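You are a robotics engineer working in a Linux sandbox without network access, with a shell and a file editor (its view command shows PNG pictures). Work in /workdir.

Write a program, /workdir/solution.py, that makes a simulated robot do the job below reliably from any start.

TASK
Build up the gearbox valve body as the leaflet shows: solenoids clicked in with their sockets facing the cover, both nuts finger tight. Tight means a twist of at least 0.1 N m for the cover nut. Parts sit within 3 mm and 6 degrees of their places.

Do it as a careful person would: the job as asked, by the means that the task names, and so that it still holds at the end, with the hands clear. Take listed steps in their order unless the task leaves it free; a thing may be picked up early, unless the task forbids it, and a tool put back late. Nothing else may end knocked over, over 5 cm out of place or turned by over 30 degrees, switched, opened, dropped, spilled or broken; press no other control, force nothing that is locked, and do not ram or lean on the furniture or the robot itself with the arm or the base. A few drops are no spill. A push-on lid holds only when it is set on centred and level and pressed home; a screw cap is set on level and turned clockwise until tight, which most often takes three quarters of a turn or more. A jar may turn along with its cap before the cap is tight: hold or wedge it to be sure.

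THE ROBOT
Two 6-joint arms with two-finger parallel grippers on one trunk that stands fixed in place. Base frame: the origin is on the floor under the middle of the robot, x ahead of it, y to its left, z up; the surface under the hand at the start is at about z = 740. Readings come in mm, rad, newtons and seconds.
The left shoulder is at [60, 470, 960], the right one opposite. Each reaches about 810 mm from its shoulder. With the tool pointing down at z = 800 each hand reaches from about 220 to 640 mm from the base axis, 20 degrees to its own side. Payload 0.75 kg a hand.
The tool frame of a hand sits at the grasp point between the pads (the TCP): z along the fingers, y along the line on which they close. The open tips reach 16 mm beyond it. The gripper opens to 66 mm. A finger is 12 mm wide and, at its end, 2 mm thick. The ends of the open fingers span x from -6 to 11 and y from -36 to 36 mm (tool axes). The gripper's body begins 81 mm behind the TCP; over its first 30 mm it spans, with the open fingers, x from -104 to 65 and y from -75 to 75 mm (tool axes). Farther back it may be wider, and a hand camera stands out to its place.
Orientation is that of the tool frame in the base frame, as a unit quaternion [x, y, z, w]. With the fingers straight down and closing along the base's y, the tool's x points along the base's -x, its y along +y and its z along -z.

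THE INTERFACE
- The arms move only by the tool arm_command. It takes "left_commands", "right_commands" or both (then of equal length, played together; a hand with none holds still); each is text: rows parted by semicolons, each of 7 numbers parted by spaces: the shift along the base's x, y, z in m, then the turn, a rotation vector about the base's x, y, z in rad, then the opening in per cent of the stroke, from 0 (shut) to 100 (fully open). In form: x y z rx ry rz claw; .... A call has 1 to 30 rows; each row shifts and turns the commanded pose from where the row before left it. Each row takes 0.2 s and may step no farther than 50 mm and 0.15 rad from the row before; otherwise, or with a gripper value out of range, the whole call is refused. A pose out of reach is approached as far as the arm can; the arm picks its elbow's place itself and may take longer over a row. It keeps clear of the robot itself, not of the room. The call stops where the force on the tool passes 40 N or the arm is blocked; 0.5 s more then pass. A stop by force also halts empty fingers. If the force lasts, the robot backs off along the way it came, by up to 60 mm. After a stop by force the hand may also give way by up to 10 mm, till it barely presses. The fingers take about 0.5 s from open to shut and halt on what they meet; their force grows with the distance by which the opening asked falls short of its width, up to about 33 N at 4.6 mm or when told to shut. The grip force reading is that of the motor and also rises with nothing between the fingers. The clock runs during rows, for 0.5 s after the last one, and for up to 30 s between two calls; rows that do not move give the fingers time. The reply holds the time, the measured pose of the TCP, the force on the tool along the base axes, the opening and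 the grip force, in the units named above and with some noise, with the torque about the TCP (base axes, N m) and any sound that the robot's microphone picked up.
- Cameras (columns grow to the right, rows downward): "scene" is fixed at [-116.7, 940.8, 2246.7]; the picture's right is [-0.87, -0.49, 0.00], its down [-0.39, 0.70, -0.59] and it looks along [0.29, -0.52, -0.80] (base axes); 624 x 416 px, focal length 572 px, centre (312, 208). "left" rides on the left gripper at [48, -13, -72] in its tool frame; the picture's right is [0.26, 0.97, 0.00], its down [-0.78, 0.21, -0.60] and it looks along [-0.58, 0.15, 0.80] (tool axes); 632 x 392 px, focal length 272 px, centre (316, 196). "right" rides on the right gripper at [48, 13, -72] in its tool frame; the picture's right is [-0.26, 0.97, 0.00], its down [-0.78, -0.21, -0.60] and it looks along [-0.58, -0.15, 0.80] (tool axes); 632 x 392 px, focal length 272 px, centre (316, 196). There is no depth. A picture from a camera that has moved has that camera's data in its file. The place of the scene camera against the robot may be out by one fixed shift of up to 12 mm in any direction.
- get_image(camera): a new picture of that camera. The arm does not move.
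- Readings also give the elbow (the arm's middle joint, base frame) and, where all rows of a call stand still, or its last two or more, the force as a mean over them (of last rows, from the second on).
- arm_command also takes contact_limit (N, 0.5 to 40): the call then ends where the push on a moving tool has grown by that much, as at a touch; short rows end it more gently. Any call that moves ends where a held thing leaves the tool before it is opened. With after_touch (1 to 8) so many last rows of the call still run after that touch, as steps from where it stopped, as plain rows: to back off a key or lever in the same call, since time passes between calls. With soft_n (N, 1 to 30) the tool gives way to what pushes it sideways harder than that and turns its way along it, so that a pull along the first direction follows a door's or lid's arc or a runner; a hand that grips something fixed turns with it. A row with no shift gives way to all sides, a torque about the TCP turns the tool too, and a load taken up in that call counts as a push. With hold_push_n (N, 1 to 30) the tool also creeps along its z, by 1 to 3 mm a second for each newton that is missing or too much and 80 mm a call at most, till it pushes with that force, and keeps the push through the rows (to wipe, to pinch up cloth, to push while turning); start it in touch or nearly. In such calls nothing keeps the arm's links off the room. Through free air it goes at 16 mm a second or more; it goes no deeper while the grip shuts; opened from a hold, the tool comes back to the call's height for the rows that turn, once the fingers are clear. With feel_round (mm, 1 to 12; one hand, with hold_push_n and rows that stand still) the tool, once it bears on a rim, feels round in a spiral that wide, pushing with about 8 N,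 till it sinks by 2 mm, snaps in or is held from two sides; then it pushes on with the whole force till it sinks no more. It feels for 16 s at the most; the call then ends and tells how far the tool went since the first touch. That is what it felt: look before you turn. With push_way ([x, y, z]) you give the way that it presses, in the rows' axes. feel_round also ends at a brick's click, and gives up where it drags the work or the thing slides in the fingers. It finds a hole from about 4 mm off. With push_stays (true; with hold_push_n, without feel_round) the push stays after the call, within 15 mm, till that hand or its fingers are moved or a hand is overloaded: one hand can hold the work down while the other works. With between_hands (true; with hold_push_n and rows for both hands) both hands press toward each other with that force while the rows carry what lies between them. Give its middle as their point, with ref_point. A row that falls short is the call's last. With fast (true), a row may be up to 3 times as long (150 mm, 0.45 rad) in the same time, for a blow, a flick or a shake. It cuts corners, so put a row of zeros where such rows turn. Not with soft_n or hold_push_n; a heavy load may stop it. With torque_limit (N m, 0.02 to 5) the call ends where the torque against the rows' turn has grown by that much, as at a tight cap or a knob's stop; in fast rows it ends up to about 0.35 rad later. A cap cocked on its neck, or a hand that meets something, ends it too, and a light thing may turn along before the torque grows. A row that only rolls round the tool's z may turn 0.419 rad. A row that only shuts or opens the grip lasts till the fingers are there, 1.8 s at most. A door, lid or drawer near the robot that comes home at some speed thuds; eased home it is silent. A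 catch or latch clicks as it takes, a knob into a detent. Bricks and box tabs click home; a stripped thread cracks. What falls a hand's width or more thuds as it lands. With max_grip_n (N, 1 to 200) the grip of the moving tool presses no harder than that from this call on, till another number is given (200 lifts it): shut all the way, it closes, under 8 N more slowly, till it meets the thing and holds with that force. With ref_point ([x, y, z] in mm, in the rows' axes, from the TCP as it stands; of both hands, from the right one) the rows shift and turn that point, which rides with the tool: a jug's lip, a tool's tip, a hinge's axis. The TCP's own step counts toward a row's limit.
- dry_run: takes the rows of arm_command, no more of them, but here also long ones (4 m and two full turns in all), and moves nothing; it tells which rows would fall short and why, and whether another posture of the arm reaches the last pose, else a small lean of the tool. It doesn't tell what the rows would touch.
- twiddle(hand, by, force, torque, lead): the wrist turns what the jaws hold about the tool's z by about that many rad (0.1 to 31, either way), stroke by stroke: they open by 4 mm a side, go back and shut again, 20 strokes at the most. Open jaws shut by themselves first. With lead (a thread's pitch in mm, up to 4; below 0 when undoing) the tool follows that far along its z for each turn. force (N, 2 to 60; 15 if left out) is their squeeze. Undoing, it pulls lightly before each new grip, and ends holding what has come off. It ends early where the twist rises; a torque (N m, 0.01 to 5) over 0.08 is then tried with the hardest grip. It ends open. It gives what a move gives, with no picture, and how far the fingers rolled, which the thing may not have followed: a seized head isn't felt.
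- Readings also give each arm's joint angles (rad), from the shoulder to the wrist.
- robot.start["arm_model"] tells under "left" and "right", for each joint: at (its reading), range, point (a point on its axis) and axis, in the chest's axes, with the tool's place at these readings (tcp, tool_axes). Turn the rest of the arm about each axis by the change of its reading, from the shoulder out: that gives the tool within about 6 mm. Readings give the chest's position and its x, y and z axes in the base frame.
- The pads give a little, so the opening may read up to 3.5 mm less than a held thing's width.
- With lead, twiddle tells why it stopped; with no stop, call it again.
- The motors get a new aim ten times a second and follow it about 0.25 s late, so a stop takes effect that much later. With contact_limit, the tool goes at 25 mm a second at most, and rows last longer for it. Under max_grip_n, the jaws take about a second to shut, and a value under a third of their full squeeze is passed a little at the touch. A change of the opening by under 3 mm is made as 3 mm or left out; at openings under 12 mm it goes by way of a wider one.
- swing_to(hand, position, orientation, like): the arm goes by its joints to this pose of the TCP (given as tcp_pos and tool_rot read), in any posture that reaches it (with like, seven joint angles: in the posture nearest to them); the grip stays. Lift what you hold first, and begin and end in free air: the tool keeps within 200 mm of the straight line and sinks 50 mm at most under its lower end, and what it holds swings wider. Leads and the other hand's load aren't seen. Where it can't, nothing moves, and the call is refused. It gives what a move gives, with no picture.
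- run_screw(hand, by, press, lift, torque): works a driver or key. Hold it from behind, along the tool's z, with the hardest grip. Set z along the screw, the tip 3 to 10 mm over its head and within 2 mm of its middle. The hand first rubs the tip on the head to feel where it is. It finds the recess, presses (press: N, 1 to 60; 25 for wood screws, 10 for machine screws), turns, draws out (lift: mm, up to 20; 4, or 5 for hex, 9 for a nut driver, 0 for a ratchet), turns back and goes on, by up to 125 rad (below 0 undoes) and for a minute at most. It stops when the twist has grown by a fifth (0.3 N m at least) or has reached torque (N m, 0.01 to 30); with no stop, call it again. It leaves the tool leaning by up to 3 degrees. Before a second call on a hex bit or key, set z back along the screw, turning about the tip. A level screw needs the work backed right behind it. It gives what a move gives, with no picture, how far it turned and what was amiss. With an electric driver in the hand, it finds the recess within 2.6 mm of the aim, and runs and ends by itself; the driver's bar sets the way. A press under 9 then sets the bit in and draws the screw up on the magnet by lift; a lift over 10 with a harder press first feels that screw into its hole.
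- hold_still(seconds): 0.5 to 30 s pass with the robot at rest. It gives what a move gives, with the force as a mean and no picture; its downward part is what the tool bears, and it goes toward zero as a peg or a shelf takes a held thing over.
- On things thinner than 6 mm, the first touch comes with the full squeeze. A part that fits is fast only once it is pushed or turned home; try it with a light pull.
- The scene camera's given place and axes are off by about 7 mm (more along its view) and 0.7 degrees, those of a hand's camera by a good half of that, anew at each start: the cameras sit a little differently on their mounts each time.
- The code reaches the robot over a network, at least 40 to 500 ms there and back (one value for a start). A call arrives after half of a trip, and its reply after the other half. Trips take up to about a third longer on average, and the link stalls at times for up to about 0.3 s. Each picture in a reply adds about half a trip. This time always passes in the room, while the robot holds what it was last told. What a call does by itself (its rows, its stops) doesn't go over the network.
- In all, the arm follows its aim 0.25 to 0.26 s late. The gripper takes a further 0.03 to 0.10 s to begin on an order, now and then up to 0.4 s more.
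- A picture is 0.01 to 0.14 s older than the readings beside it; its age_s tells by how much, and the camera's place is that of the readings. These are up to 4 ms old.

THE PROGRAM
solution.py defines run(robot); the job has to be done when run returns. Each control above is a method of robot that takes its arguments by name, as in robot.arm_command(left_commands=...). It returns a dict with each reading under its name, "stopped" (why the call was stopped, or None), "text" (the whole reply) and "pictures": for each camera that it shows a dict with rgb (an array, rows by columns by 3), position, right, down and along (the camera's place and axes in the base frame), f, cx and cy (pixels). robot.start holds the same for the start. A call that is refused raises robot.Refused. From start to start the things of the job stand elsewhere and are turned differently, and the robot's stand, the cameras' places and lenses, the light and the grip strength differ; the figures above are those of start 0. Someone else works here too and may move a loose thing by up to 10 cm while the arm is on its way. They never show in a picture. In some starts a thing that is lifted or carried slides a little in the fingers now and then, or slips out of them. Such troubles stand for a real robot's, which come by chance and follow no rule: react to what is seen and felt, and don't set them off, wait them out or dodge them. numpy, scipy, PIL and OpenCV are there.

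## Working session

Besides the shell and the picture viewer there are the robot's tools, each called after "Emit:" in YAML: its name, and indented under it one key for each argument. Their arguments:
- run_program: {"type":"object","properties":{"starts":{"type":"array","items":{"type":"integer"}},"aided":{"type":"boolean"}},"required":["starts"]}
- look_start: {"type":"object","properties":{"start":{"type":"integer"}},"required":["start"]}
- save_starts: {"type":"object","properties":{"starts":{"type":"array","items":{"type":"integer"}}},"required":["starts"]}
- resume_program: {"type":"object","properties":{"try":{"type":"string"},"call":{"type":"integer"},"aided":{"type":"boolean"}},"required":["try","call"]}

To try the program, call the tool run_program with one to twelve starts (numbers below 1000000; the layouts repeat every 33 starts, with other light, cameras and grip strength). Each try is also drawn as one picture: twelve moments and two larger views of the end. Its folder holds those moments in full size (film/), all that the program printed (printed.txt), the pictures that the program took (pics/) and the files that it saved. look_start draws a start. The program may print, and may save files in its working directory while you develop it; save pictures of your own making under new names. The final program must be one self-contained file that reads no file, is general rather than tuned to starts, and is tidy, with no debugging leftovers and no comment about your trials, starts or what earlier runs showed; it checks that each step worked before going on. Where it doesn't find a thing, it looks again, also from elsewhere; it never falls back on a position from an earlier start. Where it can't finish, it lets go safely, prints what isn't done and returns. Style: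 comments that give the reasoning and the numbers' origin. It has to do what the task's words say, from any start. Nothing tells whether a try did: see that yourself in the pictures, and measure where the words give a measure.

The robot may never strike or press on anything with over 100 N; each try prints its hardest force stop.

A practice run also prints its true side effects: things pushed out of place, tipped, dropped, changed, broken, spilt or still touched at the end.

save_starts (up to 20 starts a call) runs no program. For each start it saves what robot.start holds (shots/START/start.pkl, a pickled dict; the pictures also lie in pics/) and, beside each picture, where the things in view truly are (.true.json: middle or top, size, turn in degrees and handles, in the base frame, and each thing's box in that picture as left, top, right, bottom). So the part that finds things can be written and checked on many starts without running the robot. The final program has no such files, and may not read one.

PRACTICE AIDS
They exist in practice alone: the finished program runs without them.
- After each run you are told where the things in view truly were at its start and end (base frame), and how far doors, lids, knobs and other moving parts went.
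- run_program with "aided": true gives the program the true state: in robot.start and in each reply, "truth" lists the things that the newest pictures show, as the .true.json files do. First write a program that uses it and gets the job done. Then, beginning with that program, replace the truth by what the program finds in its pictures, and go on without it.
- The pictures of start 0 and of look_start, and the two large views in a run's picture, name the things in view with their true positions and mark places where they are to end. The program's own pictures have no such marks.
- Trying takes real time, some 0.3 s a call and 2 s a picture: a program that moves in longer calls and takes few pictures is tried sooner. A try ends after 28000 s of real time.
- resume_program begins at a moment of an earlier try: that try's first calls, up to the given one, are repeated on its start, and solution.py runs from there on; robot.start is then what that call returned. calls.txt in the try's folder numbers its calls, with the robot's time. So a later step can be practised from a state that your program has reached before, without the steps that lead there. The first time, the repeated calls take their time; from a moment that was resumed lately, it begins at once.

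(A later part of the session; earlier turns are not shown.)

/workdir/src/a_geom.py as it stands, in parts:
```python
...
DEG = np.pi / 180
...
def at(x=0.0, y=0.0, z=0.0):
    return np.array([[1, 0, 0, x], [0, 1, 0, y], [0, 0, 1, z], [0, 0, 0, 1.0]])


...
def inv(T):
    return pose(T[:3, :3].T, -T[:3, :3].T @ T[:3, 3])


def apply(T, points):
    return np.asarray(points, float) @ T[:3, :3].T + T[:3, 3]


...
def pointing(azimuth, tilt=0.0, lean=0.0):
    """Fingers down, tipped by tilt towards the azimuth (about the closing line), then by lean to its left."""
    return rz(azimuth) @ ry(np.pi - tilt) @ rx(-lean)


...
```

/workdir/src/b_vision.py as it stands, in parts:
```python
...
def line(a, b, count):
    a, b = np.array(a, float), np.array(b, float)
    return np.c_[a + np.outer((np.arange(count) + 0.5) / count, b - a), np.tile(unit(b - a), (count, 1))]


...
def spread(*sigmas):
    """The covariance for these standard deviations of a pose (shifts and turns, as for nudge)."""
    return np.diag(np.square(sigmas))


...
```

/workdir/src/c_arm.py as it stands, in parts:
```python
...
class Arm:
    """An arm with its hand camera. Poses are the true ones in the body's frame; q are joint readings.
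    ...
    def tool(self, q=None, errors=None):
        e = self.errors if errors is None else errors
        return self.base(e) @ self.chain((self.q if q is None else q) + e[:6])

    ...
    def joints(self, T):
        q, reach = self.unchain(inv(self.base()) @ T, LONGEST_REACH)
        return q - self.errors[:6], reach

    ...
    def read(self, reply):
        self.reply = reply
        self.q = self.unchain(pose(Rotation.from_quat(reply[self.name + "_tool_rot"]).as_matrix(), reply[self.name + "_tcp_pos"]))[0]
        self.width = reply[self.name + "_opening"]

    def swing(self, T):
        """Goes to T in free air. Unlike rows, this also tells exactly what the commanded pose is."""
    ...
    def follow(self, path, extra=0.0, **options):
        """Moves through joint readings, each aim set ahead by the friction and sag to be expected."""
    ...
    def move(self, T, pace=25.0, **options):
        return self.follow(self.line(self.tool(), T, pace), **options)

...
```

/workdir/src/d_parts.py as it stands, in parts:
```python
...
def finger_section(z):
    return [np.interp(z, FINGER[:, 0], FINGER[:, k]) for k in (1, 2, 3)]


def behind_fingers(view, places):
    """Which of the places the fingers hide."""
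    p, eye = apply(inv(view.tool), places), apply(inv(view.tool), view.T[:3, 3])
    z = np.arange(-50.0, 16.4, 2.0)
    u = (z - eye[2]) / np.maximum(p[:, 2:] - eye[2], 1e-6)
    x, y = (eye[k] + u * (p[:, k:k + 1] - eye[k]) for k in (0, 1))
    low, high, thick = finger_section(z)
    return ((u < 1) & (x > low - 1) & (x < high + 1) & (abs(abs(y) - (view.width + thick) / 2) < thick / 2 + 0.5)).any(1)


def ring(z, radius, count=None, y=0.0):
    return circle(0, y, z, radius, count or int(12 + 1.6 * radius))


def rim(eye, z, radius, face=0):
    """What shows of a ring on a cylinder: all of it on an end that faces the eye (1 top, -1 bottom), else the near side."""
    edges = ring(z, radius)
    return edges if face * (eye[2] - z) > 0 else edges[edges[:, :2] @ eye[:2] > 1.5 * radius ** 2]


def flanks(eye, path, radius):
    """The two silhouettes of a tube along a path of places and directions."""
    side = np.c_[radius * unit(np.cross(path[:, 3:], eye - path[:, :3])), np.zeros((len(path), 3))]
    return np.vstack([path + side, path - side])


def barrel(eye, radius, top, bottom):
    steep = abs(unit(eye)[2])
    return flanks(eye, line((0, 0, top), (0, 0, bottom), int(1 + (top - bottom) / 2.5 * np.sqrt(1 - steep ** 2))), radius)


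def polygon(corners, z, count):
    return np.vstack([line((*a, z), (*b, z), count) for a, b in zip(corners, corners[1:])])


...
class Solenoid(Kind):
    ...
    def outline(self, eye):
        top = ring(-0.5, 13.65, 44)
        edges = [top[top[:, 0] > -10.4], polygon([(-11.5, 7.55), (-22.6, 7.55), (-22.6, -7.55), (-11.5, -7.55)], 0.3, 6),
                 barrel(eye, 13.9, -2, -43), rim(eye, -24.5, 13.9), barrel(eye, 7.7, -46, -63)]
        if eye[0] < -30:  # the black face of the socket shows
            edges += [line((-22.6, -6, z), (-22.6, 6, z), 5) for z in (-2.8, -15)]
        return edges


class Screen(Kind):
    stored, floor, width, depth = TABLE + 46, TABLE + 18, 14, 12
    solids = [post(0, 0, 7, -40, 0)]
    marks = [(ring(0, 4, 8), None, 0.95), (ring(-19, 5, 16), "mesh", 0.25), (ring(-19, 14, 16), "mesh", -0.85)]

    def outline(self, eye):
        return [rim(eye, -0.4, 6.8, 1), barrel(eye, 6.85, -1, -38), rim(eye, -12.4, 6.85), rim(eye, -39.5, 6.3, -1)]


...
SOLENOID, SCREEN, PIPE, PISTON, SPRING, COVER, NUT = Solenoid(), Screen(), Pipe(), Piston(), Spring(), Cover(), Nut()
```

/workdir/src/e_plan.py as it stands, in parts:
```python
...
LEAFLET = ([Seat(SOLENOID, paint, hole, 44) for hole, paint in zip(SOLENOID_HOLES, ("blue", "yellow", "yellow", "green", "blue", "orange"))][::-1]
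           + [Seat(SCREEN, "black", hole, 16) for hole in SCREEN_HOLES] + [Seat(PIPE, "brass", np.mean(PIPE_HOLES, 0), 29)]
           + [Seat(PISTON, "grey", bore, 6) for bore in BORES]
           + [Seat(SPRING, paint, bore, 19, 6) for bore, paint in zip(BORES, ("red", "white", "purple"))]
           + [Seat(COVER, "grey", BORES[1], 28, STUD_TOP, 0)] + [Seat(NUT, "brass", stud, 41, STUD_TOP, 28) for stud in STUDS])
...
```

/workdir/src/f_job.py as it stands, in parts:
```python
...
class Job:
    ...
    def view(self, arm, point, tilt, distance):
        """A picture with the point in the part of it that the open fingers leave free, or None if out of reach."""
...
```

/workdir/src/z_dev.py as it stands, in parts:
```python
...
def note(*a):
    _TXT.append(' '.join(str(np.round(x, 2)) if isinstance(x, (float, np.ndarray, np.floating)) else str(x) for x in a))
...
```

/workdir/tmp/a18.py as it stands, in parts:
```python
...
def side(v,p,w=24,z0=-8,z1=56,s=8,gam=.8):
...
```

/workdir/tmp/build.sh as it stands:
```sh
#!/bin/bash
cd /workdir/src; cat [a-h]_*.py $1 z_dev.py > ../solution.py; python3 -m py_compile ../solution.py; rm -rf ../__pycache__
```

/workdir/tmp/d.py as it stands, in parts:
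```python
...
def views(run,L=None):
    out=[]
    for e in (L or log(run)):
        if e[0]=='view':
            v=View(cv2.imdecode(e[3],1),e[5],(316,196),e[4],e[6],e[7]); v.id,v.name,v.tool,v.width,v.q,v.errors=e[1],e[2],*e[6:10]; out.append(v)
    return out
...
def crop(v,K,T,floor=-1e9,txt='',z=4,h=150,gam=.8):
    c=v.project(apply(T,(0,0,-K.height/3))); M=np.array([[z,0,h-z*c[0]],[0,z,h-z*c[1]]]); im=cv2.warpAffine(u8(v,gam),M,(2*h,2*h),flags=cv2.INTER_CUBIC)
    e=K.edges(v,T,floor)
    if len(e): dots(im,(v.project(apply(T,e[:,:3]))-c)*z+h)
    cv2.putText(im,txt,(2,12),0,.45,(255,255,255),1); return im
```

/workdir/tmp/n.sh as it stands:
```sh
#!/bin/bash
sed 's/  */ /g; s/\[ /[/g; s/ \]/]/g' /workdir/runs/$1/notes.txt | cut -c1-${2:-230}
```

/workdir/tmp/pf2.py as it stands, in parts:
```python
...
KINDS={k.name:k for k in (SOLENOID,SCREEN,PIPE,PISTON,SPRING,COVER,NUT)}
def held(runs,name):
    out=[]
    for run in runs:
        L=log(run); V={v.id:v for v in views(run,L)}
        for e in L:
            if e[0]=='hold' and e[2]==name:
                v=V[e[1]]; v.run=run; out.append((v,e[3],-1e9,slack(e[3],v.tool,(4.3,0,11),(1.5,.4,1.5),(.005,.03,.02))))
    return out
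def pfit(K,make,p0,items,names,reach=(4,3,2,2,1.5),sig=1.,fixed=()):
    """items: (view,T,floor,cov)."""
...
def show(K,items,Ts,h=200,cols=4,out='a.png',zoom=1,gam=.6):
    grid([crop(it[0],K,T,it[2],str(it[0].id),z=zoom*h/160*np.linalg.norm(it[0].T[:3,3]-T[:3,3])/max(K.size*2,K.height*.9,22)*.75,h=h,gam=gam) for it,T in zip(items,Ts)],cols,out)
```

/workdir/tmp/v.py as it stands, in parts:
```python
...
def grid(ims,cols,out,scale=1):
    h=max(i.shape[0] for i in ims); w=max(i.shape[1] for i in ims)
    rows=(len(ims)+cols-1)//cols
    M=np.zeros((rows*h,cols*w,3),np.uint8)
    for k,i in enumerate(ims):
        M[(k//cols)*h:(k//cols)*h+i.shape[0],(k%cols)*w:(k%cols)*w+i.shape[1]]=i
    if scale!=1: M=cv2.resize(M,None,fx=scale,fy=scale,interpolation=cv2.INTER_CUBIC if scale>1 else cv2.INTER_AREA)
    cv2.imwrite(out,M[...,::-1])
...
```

View /workdir/tmp/a.png

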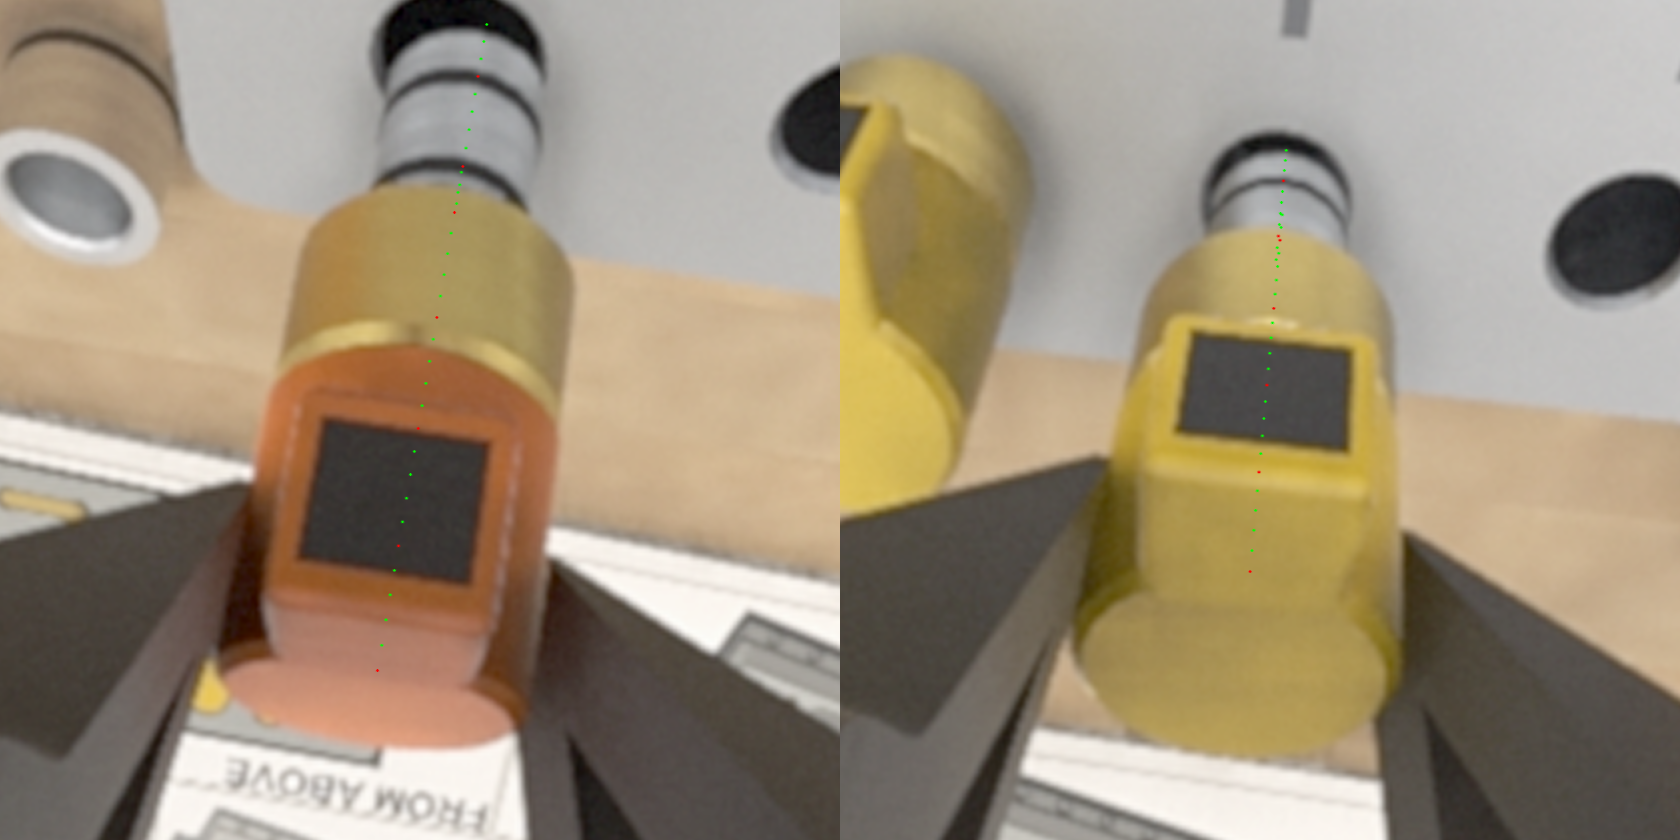

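```bash
cd /workdir/tmp; cat >> pf2.py <<'E'
def standing(runs,name,tag):
    """views named in notes lines (misfit: seated parts)"""
    out=[]
    for run in runs:
        V={v.id:v for v in views(run)}; cur=None
        for l in open(f'/workdir/runs/{run}/notes.txt'):
            w=l.replace('[',' ').replace(']',' ').split()
            if w and w[0] in KINDS and not l.startswith(' '): cur=w
            if w and w[0]==tag and cur[0]==name:
                xy=[float(x) for x in cur[3:5]]; seat=next(s for s in LEAFLET if s.kind.name==name and abs(s.T[:2,3]-xy).max()<.3)
                out.append((V[int(w[1])],seat.T,seat.floor,spread(.5,.5,.4,.005,.005,.04)))
    return out
E
cat > b5.py <<'E'
from pf2 import *
K=SOLENOID; runs=['016_start0','016_start7']; items=held(runs,'solenoid')+standing(runs,'solenoid','misfit')
def make(eye,p):
    r0,z0,r1,z1,r2,z2,r3,o1,o2,ow,zf,zs,xs,ws,fw,f0,f1=p
    top=ring(z0,r0,44)
    e=[top[np.arange(44)[(np.arange(44)<17)|(np.arange(44)>27)]],polygon([(-13,ws),(xs,ws),(xs,-ws),(-13,-ws)],zs,5),
       flanks(eye,line((0,0,-2),(0,0,-27),7),r1),flanks(eye,line((0,0,-30),(0,0,-42),4),r2),flanks(eye,line((0,0,-46),(0,0,-64),6),r3)]
    def near(z,r,r_):
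        n=int(12+1.6*r_); m=ring(z,r_,n); return ring(z,r,n)[m[:,:2]@eye[:2]>1.5*r_**2+.3*r_*np.hypot(*eye[:2])]
    e+=[near(z1,r1,13.5),near(z2,r2,14),near(zf,7.5,7.5)]+[near(o+s*ow,r3+.2,8) for o in (o1,o2) for s in (-1,1)]
    if eye[0]<-30: e+=[line((xs,-fw+1,z),(xs,fw-1,z),5) for z in (f0,f1)]+[line((xs,y,f0-1),(xs,y,f1+1),4) for y in (-fw,fw)]
    return e
Ts,p=pfit(K,make,[13,0,13.5,-27.5,14,-43.3,7.7,-50,-60,.6,-65.5,-.5,-22.6,7.55,5.5,-3,-14.5],items,'r0 z0 r1 z1 r2 z2 r3 o1 o2 ow zf zs xs ws fw f0 f1')
sel=[0,2,5,6,9,10,11,13,14,16,19,20]
show(K,[items[i] for i in sel],[Ts[i] for i in sel],zoom=1.1)
E
OMP_NUM_THREADS=1 python3 b5.py | sed 's/  */ /g'
```

```text
{'r0': 12.59, 'z0': -0.1, 'r1': 13.75, 'z1': -26.74, 'r2': 13.5, 'z2': -42.37, 'r3': 7.82, 'o1': -49.74, 'o2': -59.55, 'ow': 0.99, 'zf': -65.57, 'zs': 0.64, 'xs': -23.19, 'ws': 7.72, 'fw': 5.9, 'f0': -3.01, 'f1': -14.0} med 0.22
72 0.91 [ 0.56 -0.51 -0.92 -0.3 -0.25 0.23] foot [ 0.86 -0.85 -0.92]
97 0.92 [ 0.09 0.03 0.45 -0.4 -0.16 1.01] foot [ 0.27 -0.44 0.45]
128 0.84 [ 0.07 -0.03 0.49 0.16 -0.18 1.25] foot [0.28 0.14 0.49]
156 0.79 [ 1.51 -0.27 -1.08 0.09 0.21 0.25] foot [ 1.27 -0.16 -1.08]
163 0.82 [ 1.74 0.02 -0.54 0.82 2.73 0.06] foot [-1.42 0.97 -0.46]
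187 0.76 [ 0.74 -0.22 -0.82 0.33 0.5 0.15] foot [ 0.16 0.17 -0.81]
197 0.78 [ 0.92 -0.21 -0.93 0.3 0.65 0.16] foot [ 0.16 0.13 -0.92]
241 0.79 [-0.01 0.11 0.2 -0.19 0.24 1.14] foot [-0.3 -0.12 0.2 ]
70 0.89 [-0.33 -0.08 -1.13 -0.18 -1.4 0.36] foot [ 1.29 -0.29 -1.12]
98 0.81 [-0.42 -0.23 0.4 0.27 -0.16 1.57] foot [-0.24 0.08 0.39]
122 0.88 [-0.29 0.02 -0.18 -0.15 -0.62 0.46] foot [ 0.43 -0.15 -0.18]
130 0.89 [-0.08 -0.09 0.03 0.23 0.05 -0.01] foot [-0.14 0.18 0.04]
167 0.88 [-0.27 0. 0.52 0.09 -0.29 0.55] foot [0.06 0.1 0.51]
197 0.74 [ 0.01 -0. 0.14 -0.18 -0.36 -0.16] foot [ 0.42 -0.21 0.14]
88 0.83 [ 0.47 -0.48 -0.41 -0.02 0.22 -0.05] foot [ 0.22 -0.5 -0.41]
116 0.67 [-1.55 -0.11 0.83 0.02 0.1 1.88] foot [-1.66 -0.09 0.83]
145 0.79 [-0.34 -0.04 0. 0.12 0.03 1.2 ] foot [-0.38 0.1 0. ]
177 0.77 [-0.3 -0.01 0.3 0.15 0.17 -0.22] foot [-0.5 0.16 0.3 ]
232 0.84 [-0.14 -0.14 0.16 0.04 0.12 -0.56] foot [-0.27 -0.09 0.16]
252 0.81 [-0.44 -0.25 0.17 -0.05 0.05 0.87] foot [-0.5 -0.3 0.17]
112 0.74 [-0.3 0.15 -0.38 0.11 0.15 1.52] foot [-0.48 0.28 -0.38]
185 0.64 [-1.14 1.11 0.08 -0.52 -0.21 -0.62] foot [-0.89 0.5 0.09]
```

View /workdir/tmp/a.png

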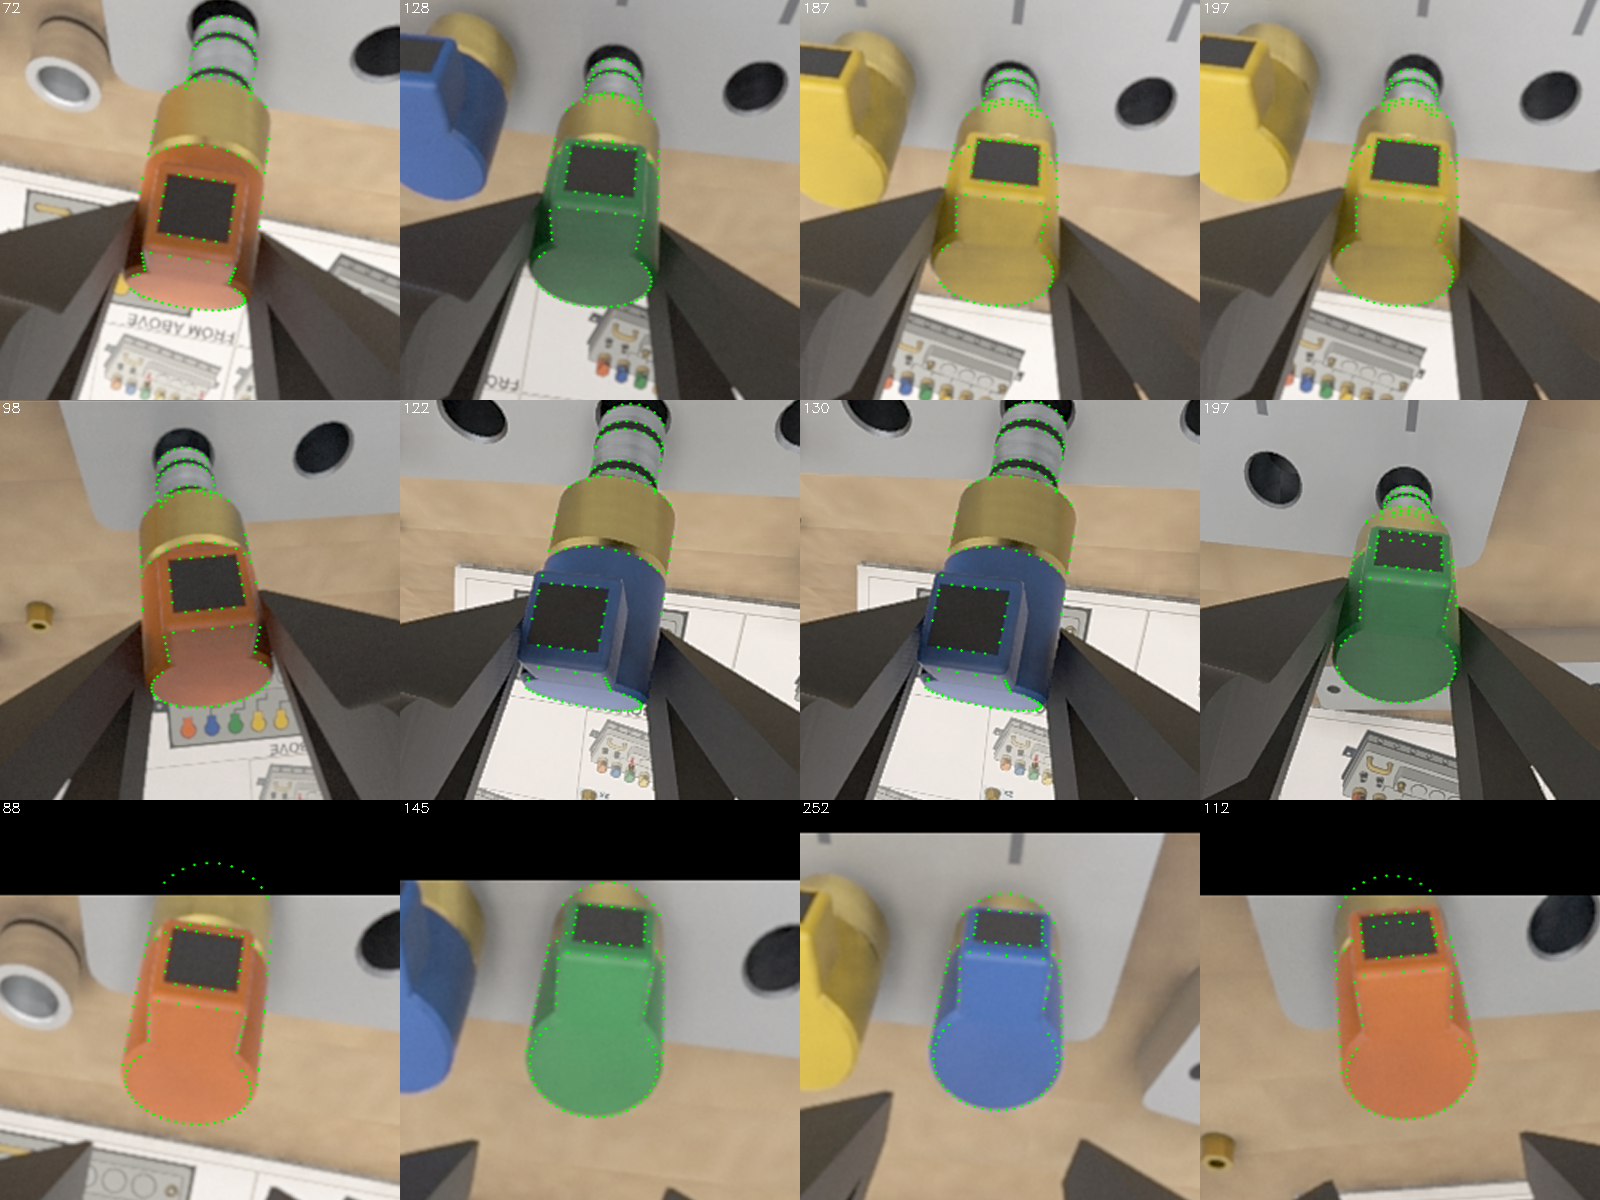

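```bash
cd /workdir; tmp/n.sh 016_start0 150 | awk '/^solenoid yellow/,/^solenoid blue left .49.9 105/' | grep -v "press"; tmp/n.sh 016_start0 150 | grep "^ body" | tail -32 | cut -c6- | paste - - 
```

```text
solenoid yellow left [49.9 21.] [-10. 20. 0.] 2.02 0.0 0.0 call 145
 pick 147 83 0.91 0.91 [-2.21 -0.22 -0.17 -0.01 0.05 0.48]
 at [0.43 0.44 -0.45 0.09 -0.07 -0.06]
 width 26.5 [0.84 -0.14 -0.33 0.02 -0.07 -0.32]
 body 79 0.89 [-0.2 -0.3 -0.26 0.01 -0.06 -0.]
 hold 156 52 0.66 [-0.03 -0.33 0.59 0.06 -0.08 -0.31] 50 0.64 [-0.55 0.06 1.63 -0.12 -0.79 -1.27]
 over [-0.03 -0.41 -0.28 -0.12 0.01 0.03] 556.89
 inside [1.61 -0.92 7.37 -0.14 -0.69 -0.34] [-0.3 -0.2 10.7]
 body 71 0.88 [-0.23 0.08 -0.28 0.01 -0.01 -0.07]
 hold 163 50 0.63 [-0.34 0.21 0.37 -0.07 0.42 -0.08] 50 0.61 [-0.54 -0.02 0.34 -0.04 2.67 -0.06]
 over [-0.14 -0.3 -0.47 0.07 0.17 0.13] 555.24
 inside [0.17 -0.34 1.86 -0.1 -0.27 0.08] [2. -1.4 1.2]
 down [-0.07 -0.76 1.62 0.1 0.07 -0.24] [0. -0.6 2.5]
 #173 t=250.3 arm_command None ['heard: snap']
 body 56 1.0 [-0.12 0.08 -0.34 -0.04 -0.04 0.04]
 misfit 177 81 0.87 0.87 [-0.15 -0. -0.91 0.19 -1.04 0.03] 0.36
solenoid yellow left [49.9 63.] [-10. 20. 0.] 2.02 0.0 0.0 call 177
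 pick 179 85 0.91 0.91 [-1.53 -0.22 -0.67 -0.01 0.08 0.66]
 at [0.08 -0.27 -0.36 -0.16 -0.24 -0.08]
 width 26.5 [0.31 -0.25 -0.35 -0.2 -0.14 0.04]
 body 55 0.83 [-0.38 -0.14 -0.34 -0.01 0.06 -0.03]
 hold 187 40 0.5 [-0.23 -0.2 0.3 -0.08 0.06 -0.36] 44 0.56 [-0.65 0.27 1.64 -0.1 0.38 -1.84]
 over [0.16 0.25 0.24 0.01 0.05 -0.2] 530.83
 inside [-0.23 0.08 7.26 -0.2 -0.26 0.1] [-5.3 3.7 8.5]
 body 52 0.84 [-0.09 -0.25 -0.07 -0.01 -0.01 0.03]
 hold 197 35 0.44 [-0.15 -0.2 0.37 -0.08 0.16 -0.39] 49 0.63 [-0.74 0.21 1.86 -0.09 0.81 -1.3]
 over [0.26 0.07 0.45 -0.14 -0.02 0.12] 527.33
 inside [0.35 -0.76 5.26 0.17 -0.51 -0.07] [-1.6 0.1 9.5]
 over [0.26 -0.2 -0.36 0.01 0.08 0.03] 525.97
 inside [0.08 0.12 7.27 0.08 -0.39 -0.09] [-5.4 2.4 9.4]
 over [1.07 -0.6 0.77 0.12 -0.29 -0.19] 525.66
 inside [1.86 -0.77 2.87 -0.2 -0.47 0.09] [1. -3. 1.5]
 down [1.38 -0.51 1.86 -0.29 -0.34 -0.06] [1.5 -1.8 1.7]
 #228 t=312.0 arm_command None ['heard: snap']
 body 30 1.0 [-0.05 -0.26 -0.23 -0.04 -0.04 0.03]
 misfit 232 81 0.87 0.87 [0.02 -0.17 -1.15 0.15 -1.07 -0.28] 0.35
solenoid blue left [49.9 105.] [-10. 20. 0.] 1.79 0.0 0.0 call 232
 164 0.91 [-0.26 0.04 -1.02 -0.05 -0.12 -0.15]	 146 0.91 [0.27 0.13 -0.64 0.02 -0.1 -0.05]
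 152 0.93 [0.18 0.01 -0.38 0.07 -0.16 -0.04]	 131 0.75 [-0.08 0.19 -0.49 0.03 0.02 -0.02]
 134 0.77 [-0. -0.02 -0.55 0.03 0.02 -0.03]	 98 0.73 [0.23 0.15 -0.34 0.06 0.01 -0.08]
 132 0.93 [0.18 0.1 -0.45 0.05 -0.11 -0.11]	 81 0.92 [0.64 -0.69 0.05 0.01 -0.07 -0.06]
 103 0.94 [0.46 -0.2 -0.07 0.04 -0.02 -0.05]	 146 0.92 [0.02 0.39 -0.15 0.11 0.02 -0.08]
 75 0.67 [-0.28 -0.04 0.36 -0.05 0.03 -0.02]	 86 0.76 [-0. 0.06 -0.13 0.04 0.04 0.05]
 117 0.86 [0.03 -0.15 0.28 0.01 0.03 -0.]	 104 0.75 [0.15 -0.06 0.31 0. 0.01 -0.]
 115 0.85 [0.23 0.25 0.05 -0.04 0.04 0.08]	 143 0.93 [-0.04 -0.03 -0.04 -0.04 0.02 -0.01]
 92 0.6 [0.07 -0.16 0.04 -0.07 -0.02 0.08]	 134 0.77 [0.19 -0.08 -0.05 0.05 -0.14 0.07]
 154 0.8 [0.02 -0. -0.39 -0.12 -0.11 -0.09]	 87 0.73 [-0.07 -0.06 -0.02 0.05 0.07 -0.02]
 101 0.86 [0.04 -0.27 -0.04 -0.01 0.01 0.02]	 92 0.87 [0.17 0.23 0.16 0.11 -0.04 -0.09]
 123 0.91 [0.3 0.17 -0.35 0.04 0.03 0.07]	 125 0.86 [0.52 -0.4 0.03 0.02 -0.09 0.03]
 147 0.97 [0.66 -0.03 -0.12 0.06 -0.12 0.1]	 40 0.27 [0.72 0.53 0.35 -0.05 0.01 0.05]
 146 0.98 [1.02 0.22 -0.12 0. 0.02 -0.03]	 139 0.97 [0.25 0.32 -0.02 0.07 0.01 0.01]
 53 0.79 [-0.49 0.62 0.71 0.08 -0.03 0.04]	 103 1.0 [1.94 -0.66 0.43 0.02 0.01 -0.01]
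 79 0.95 [0.32 0.4 0.14 -0.06 -0.01 -0.01]	 63 0.93 [1.42 -1.11 -0.07 -0.12 0.03 -0.03]
```

```bash
cd /workdir/src; cat > x8.py <<'E'
def run(robot):
    arm = Arm(robot, "left")
    arm.errors[12:15] = 0, -50, 0
    for y, tilt, az in ((63, 20, -10), (-63, 35, -10), (-105, 42, -15)):
        T = at(50, y, 100) @ pointing(az * DEG, tilt * DEG)
        foot = apply(inv(T), T[:3, 3] - [0, 0, 50])
        def err(U): return apply(arm.tool(), foot) - apply(U, foot)
        arm.swing(at(z=40) @ T); note('reach', arm.joints(T)[1], arm.joints(T)[0])
        for mode in ('fast', 'slow', 'steps1', 'steps2', 'steps3'):
            E = []
            for rep in range(6 if mode[0] != 's' or mode == 'slow' else 2):
                arm.move(at(z=20) @ T, 8)
                if mode in ('fast', 'slow'):
                    arm.follow(arm.line(at(z=20) @ T, T, 7 if mode == 'fast' else 2.5)); E.append(err(T))
                else:
                    E = []
                    for z in range(17, -2, -3):
                        n = int(mode[-1])
                        arm.follow([arm.joints(at(z=z + 3 - 3 * (k + 1) / n) @ T)[0] for k in range(n)]); E.append(err(at(z=z) @ T))
                    note(mode, str(np.round(np.array(E).T, 1).tolist()))
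            if mode in ('fast', 'slow'): note(mode, str(np.round(np.array(E).T, 1).tolist()))
E
/workdir/tmp/build.sh x8.py
```

```text
(no output)
```

Emit:
run_program:
  starts: [0]

```text
start 0: the program ran to its end; ended at 287 s after 219 calls; force stops 0; side effects: none; picture: runs/018_start0/film.png
truly, at the start (base frame, mm): accumulator piston middle [607.0, -87.0, 752.0], turned -97.0 degrees; coil spring middle [381.0, -180.0, 762.0], turned -59.0 degrees; accumulator piston middle [589.0, -137.0, 752.0], turned -99.0 degrees; coil spring middle [408.0, -223.0, 762.0], turned -59.0 degrees; accumulator piston middle [580.0, -229.0, 752.0], turned -61.0 degrees; coil spring middle [355.0, -137.0, 762.0], turned -59.0 degrees; oil screen middle [305.0, -151.0, 766.0], turned -59.0 degrees; oil screen middle [326.0, -185.0, 766.0], turned -59.0 degrees; feed pipe middle [361.0, -242.0, 772.0], turned -59.0 degrees; accumulator cover middle [609.0, 335.0, 755.0], turned -104.0 degrees; shift solenoid middle [415.0, 468.0, 781.0], turned -59.0 degrees; shift solenoid middle [442.0, 425.0, 781.0], turned -59.0 degrees; shift solenoid middle [468.0, 383.0, 781.0], turned -59.0 degrees; shift solenoid middle [361.0, 435.0, 781.0], turned -59.0 degrees; shift solenoid middle [387.0, 392.0, 781.0], turned -59.0 degrees; shift solenoid middle [413.0, 349.0, 781.0], turned -59.0 degrees
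truly, at the end (base frame, mm): accumulator piston middle [607.0, -87.0, 752.0], turned -97.0 degrees; coil spring middle [381.0, -180.0, 762.0], turned -59.0 degrees; accumulator piston middle [589.0, -137.0, 752.0], turned -99.0 degrees; coil spring middle [408.0, -223.0, 762.0], turned -59.0 degrees; accumulator piston middle [580.0, -229.0, 752.0], turned -61.0 degrees; coil spring middle [355.0, -137.0, 762.0], turned -59.0 degrees; oil screen middle [305.0, -151.0, 766.0], turned -59.0 degrees; oil screen middle [326.0, -185.0, 766.0], turned -59.0 degrees; feed pipe middle [361.0, -242.0, 772.0], turned -59.0 degrees; accumulator cover middle [609.0, 335.0, 755.0], turned -104.0 degrees; shift solenoid middle [415.0, 468.0, 781.0], turned -59.0 degrees; shift solenoid middle [442.0, 425.0, 781.0], turned -59.0 degrees; shift solenoid middle [468.0, 383.0, 781.0], turned -59.0 degrees; shift solenoid middle [361.0, 435.0, 781.0], turned -59.0 degrees; shift solenoid middle [387.0, 392.0, 781.0], turned -59.0 degrees; shift solenoid middle [413.0, 349.0, 781.0], turned -59.0 degrees
```

```bash
cd /workdir; tmp/n.sh 018_start0 | tr -d ,
```

```text
reach 532.9 [0.65 0.66 1.19 -0.19 0.99 0.56]
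fast [[-0.2 -0.9 -0.9 -0.8 -0.6 -1.8] [1.1 0.9 0.9 -0.3 -0.5 0.7] [0.7 0.0 0.8 0.8 0.9 1.3]]
slow [[-1.7 -1.9 -1.7 -1.6 -2.0 -2.1] [0.2 1.4 1.5 1.3 2.3 1.3] [0.6 0.4 0.3 -0.4 -0.9 -0.1]]
steps1 [[2.0 -1.1 -0.2 0.7 -0.8 -0.3 -1.3] [-0.9 1.1 -0.1 -1.1 2.5 -0.6 2.0] [4.7 -0.2 1.0 3.5 -0.3 0.8 -0.9]]
steps1 [[1.3 -1.8 0.6 -0.4 -0.5 -2.8 -1.0] [-1.3 1.5 1.1 -0.0 -0.3 2.1 1.6] [4.5 -0.1 2.3 1.3 2.5 -2.0 1.2]]
steps2 [[-2.0 -1.6 -1.9 -1.7 -0.7 -1.6 -0.5] [1.3 -0.1 1.3 1.3 1.3 0.5 1.4] [0.6 -0.9 -0.4 -0.6 0.4 0.1 0.5]]
steps2 [[-2.0 -2.4 -1.7 -2.7 -3.2 -1.3 -2.5] [1.6 1.2 1.3 2.1 0.4 2.2 0.9] [-1.1 -2.0 0.0 -1.1 -1.5 -0.5 -1.0]]
steps3 [[-1.4 -2.1 -1.5 -2.8 -1.3 -3.0 -1.8] [1.2 0.5 1.7 0.5 1.4 0.7 2.2] [-0.3 -1.5 -2.5 -1.6 -1.3 -1.5 -1.2]]
steps3 [[-1.7 -2.0 -2.6 -1.6 -3.0 -3.0 -1.8] [1.5 1.8 0.5 1.7 0.5 1.9 1.9] [0.0 -0.2 -0.9 -0.6 -0.9 -1.4 -0.4]]
reach 575.81 [0.87 0.89 0.83 -0.46 0.98 0.87]
fast [[-1.1 -1.7 -0.7 -0.3 -0.7 -0.6] [-0.2 -0.0 -0.7 0.8 0.5 -0.2] [-0.5 0.5 0.0 -0.2 -0.3 -0.9]]
slow [[-0.1 0.1 0.0 0.1 0.2 -1.3] [0.0 0.9 1.2 1.5 1.2 1.5] [-0.7 -0.4 -0.2 -0.4 -0.7 -4.0]]
steps1 [[0.2 -0.7 1.1 0.3 -0.2 -0.2 -0.4] [-1.2 1.4 -1.2 1.2 -0.9 0.3 0.9] [1.1 -1.9 2.1 -1.2 0.1 -1.0 -0.5]]
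steps1 [[1.7 -0.2 0.2 0.4 0.6 0.4 -1.2] [-1.5 0.9 -1.0 -0.9 -0.8 -1.0 -0.2] [4.3 -1.7 -0.8 2.0 3.5 2.4 0.3]]
steps2 [[-1.5 -1.6 -1.1 -0.3 -1.4 -0.9 -1.0] [2.0 1.6 1.3 1.1 1.2 0.9 1.1] [-7.0 -4.7 -2.0 -0.7 -3.6 -1.2 -3.5]]
steps2 [[-1.4 -1.0 -0.9 -1.3 -0.4 -1.1 -0.9] [1.2 0.8 -0.4 0.7 1.2 0.7 0.5] [-3.5 -2.2 -2.5 -3.5 -2.1 -2.1 -1.4]]
steps3 [[-1.4 -1.0 -1.3 -1.3 -2.0 -1.3 -1.8] [1.5 0.4 1.5 1.6 2.0 0.7 1.2] [-4.5 -0.6 -4.6 -4.2 -4.2 0.3 -2.2]]
steps3 [[-1.7 -1.8 -2.0 -1.3 -0.9 -1.1 -0.7] [0.4 0.9 1.1 0.9 0.5 2.0 1.2] [-1.3 -3.6 -3.6 -1.4 -0.4 -3.6 -1.6]]
reach 584.46 [0.92 0.97 0.73 -0.55 0.9 0.89]
fast [[-1.3 -1.4 -0.9 -1.0 -2.2 -1.4] [0.1 -0.1 0.2 -0.2 0.6 -0.3] [-0.4 -0.7 -0.4 -0.6 -2.7 -0.6]]
slow [[-1.4 -1.7 -1.0 -1.4 -0.5 -1.3] [1.1 0.1 0.7 1.6 1.2 1.9] [-1.5 -1.7 0.1 -2.4 -0.1 -1.7]]
steps1 [[-0.7 -0.6 -1.5 -1.4 -1.4 -0.7 -1.8] [-0.2 0.4 2.2 0.8 0.7 -0.0 0.9] [4.4 0.9 -5.0 -0.5 1.6 1.9 -2.0]]
steps1 [[0.4 -0.4 -0.2 -0.5 -0.4 -1.2 -0.2] [0.6 0.2 -0.2 -0.6 -0.4 0.9 0.8] [5.1 4.6 4.9 4.7 3.3 0.7 0.4]]
steps2 [[-1.1 -1.3 -1.4 -0.8 -1.7 -1.2 -0.5] [2.5 2.3 2.0 1.8 1.5 1.7 2.2] [-1.2 -4.2 -5.6 -2.0 -1.8 -1.7 -0.9]]
steps2 [[-1.8 -1.5 -1.3 -1.1 -1.6 -0.9 -1.4] [2.8 2.4 2.5 2.3 2.4 2.0 2.7] [-5.2 -3.5 -3.2 -3.4 -4.2 -1.8 -3.7]]
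steps3 [[-2.1 -1.6 -2.4 -1.4 -1.7 -2.0 -1.9] [2.3 2.6 2.0 2.1 2.1 2.4 2.8] [-3.4 -2.2 -4.3 -2.0 -4.5 -2.4 -2.3]]
steps3 [[-0.7 -1.3 -1.6 -1.1 -1.3 -0.8 -1.4] [2.4 1.6 2.2 2.5 1.4 0.6 2.1] [-1.0 -1.0 -4.1 -5.2 -0.6 -0.4 -1.8]]
cpu 0.55
```

```bash
cd /workdir/tmp; cat > b6.py <<'E'
from pf2 import *
ims=[]
for name,ids in (('screen',(263,299)),('pipe',(364,)),('piston',(433,536)),('spring',(594,631,664)),('cover',(695,)),('nut',(750,781,800))):
    K=KINDS[name]
    for it in held(['016_start0'],name):
        if it[0].id in ids: ims.append(crop(it[0],K,it[1],-1e9,str(it[0].id),z=min(4.5,150/max(K.size*2,K.height)*1.0) if K is not COVER else .9,h=200,gam=.6))
grid(ims,4,'a.png')
E
OMP_NUM_THREADS=1 python3 b6.py
```

```text
(no output)
```

View /workdir/tmp/a.png

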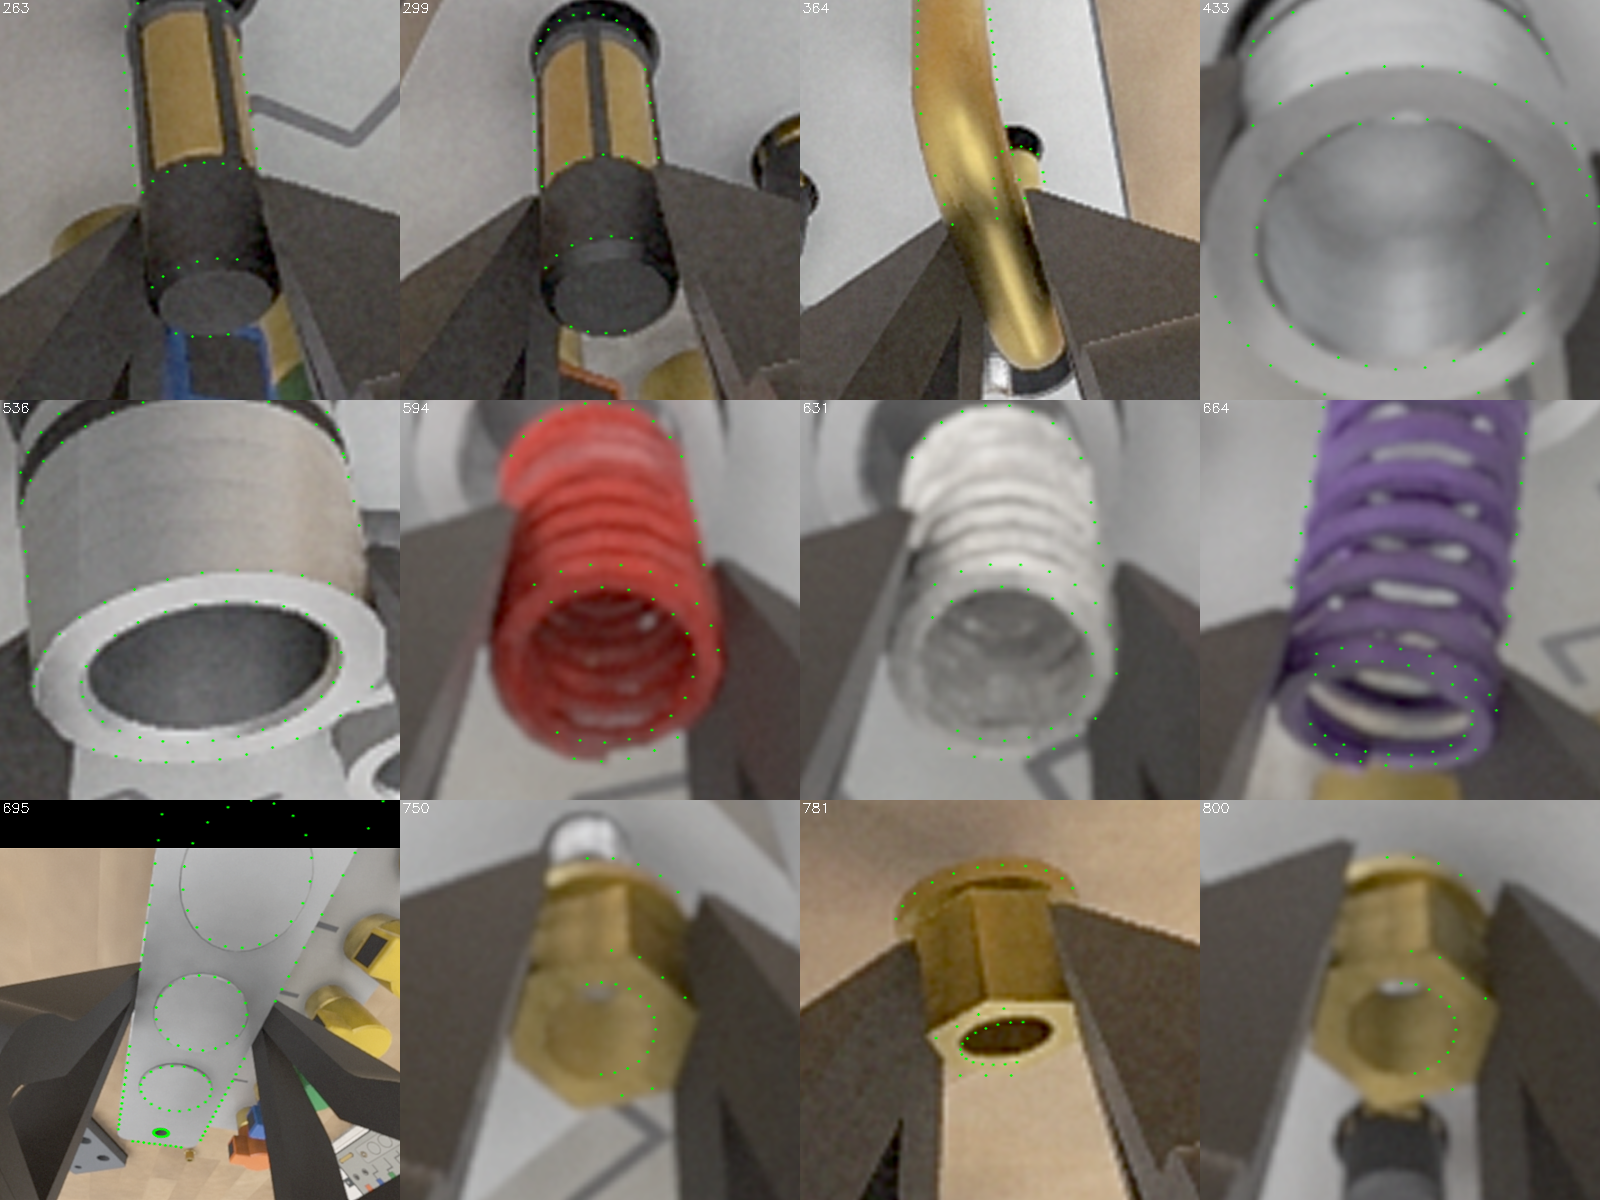

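```bash
cd /workdir/src; python3 - <<'E'
import re
s=open('d_parts.py').read()
s=s.replace('''    low, high, thick = finger_section(z)
    return ((u < 1) & (x > low - 1) & (x < high + 1) & (abs(abs(y) - (view.width + thick) / 2) < thick / 2 + 0.5)).any(1)''',
'''    low, high, thick = finger_section(z)
    inner = view.width / 2 + 0.1 * (16.3 - z)  # the fingers' edges are bevelled more and more away from the tips
    return ((u < 1) & (x > low - 1) & (x < high + 1) & (abs(y) > inner) & (abs(y) < view.width / 2 + thick + 0.5)).any(1)''')
s=s.replace('''def rim(eye, z, radius, face=0):
    """What shows of a ring on a cylinder: all of it on an end that faces the eye (1 top, -1 bottom), else the near side."""
    edges = ring(z, radius)
    return edges if face * (eye[2] - z) > 0 else edges[edges[:, :2] @ eye[:2] > 1.5 * radius ** 2]''',
'''def rim(eye, z, radius, face=0):
    """What shows of a ring on a cylinder: all of it on an end that faces the eye (1 top, -1 bottom), else the near side."""
    edges = ring(z, radius)
    return edges if face * (eye[2] - z) > 0 else edges[edges[:, :2] @ eye[:2] > radius * (1.5 * radius + 0.2 * np.hypot(*eye[:2]))]''')
old=s[s.index("        top = ring(-0.5, 13.65, 44)"):s.index("class Screen")]
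s=s.replace(old,'''        """The cap with its socket, the brass can under it, and the stem with two black seals."""
        top = ring(0, 12.6, 44)
        edges = [top[top[:, 0] > -9.5], polygon([(-13, 7.7), (-23, 7.7), (-23, -7.7), (-13, -7.7)], 0.5, 5), barrel(eye, 13.7, -2, -42),
                 rim(eye, -26.7, 13.7), rim(eye, -42.4, 13.5), barrel(eye, 7.8, -46, -64), rim(eye, -65.6, 7.5)]
        edges += [rim(eye, z, 8) for z in (-50.7, -58.6, -60.5)]
        if eye[0] < -35:  # the black face of the socket shows
            edges += [line((-23.2, -5, z), (-23.2, 5, z), 5) for z in (-3, -14)] + [line((-23.2, y, -4), (-23.2, y, -13), 4) for y in (-5.9, 5.9)]
        return edges


''')
open('d_parts.py','w').write(s)
E
cd ../tmp; cat > b7.py <<'E'
from pf2 import *
runs=['016_start0']
def near(eye,z,r,r_):
    n=int(12+1.6*r_); m=ring(z,r_,n); return ring(z,r,n)[m[:,:2]@eye[:2]>1.5*r_**2+.2*r_*np.hypot(*eye[:2])]
K=SCREEN; items=held(runs,'screen')+standing(runs,'screen','misfit')
def make(eye,p):
    r0,z0,r1,z1,z2,z3,r3=p
    return [ring(z0,r0,22),flanks(eye,line((0,0,-2),(0,0,-38),12),r1),near(eye,z1,r1,6.8),near(eye,z2,r1,6.8),near(eye,z3,r3,6.8)]
Ts,p=pfit(K,make,[5.8,0,6.85,-12.4,-35,-39.5,6.5],items,'r0 z0 r1 z1 z2 z3 r3')
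ims=[crop(it[0],K,T,it[2],str(it[0].id),z=3.2,h=200,gam=.6) for it,T in zip(items,Ts)]
K=NUT; items=held(runs,'nut')
def make(eye,p):
    r0,r1,z2,r2=p
    c=[(r1*np.cos(a),r1*np.sin(a)) for a in np.arange(7)*np.pi/3]
    return [ring(0,r0,24),polygon(c,0,3),near(eye,z2,r2,8.45)]
Ts,p=pfit(K,make,[4.2,7.5,-12.8,8.45],items,'r0 r1 z2 r2')
ims+=[crop(it[0],K,T,it[2],str(it[0].id),z=4.5,h=200,gam=.6) for it,T in zip(items,Ts)]
grid(ims,4,'a.png')
E
OMP_NUM_THREADS=1 python3 b7.py | sed 's/  */ /g'
```

```text
{'r0': 6.85, 'z0': -1.55, 'r1': 6.94, 'z1': -14.92, 'z2': -32.88, 'z3': -37.0, 'r3': 6.42} med 0.2
263 0.67 [ 1.98 1.92 -0.2 -4.41 6.58 -2.37] foot [-2.69 -1.07 0.2 ]
299 0.88 [ 3.49 2.76 -1.09 -4.4 6.51 -2.74] foot [-1.14 -0.19 -0.66]
310 0.83 [ 3.17 2.39 -0.88 -5.99 7.56 -2.2 ] foot [-2.19 -1.7 -0.32]
280 0.93 [ 0.2 0.08 0.2 0.02 -0.14 0.03] foot [0.3 0.1 0.2]
290 0.88 [ 0.17 -0.13 0.21 -0.04 0.02 0.17] foot [ 0.15 -0.16 0.21]
337 0.85 [-0.16 -0.18 -0.12 0.03 -0.1 0.07] foot [-0.1 -0.16 -0.12]
352 0.80 [-0.3 -0.22 -0.14 0.05 -0.09 -0.03] foot [-0.24 -0.19 -0.14]
{'r0': 4.22, 'r1': 7.57, 'z2': -13.38, 'r2': 7.64} med 0.2
734 0.90 [ 0.11 0.11 0.23 -0.28 0.14 0.09] foot [0.08 0.05 0.23]
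750 0.75 [ 0.2 -0.25 0.34 -1.64 -1.03 -0.15] foot [ 0.43 -0.62 0.35]
781 1.00 [-0.39 -0.43 -0.41 -0.48 0.61 -0.32] foot [-0.53 -0.54 -0.41]
800 0.77 [ 0.19 -0.05 -0.13 -1.01 -0.68 0.12] foot [ 0.35 -0.28 -0.13]
```

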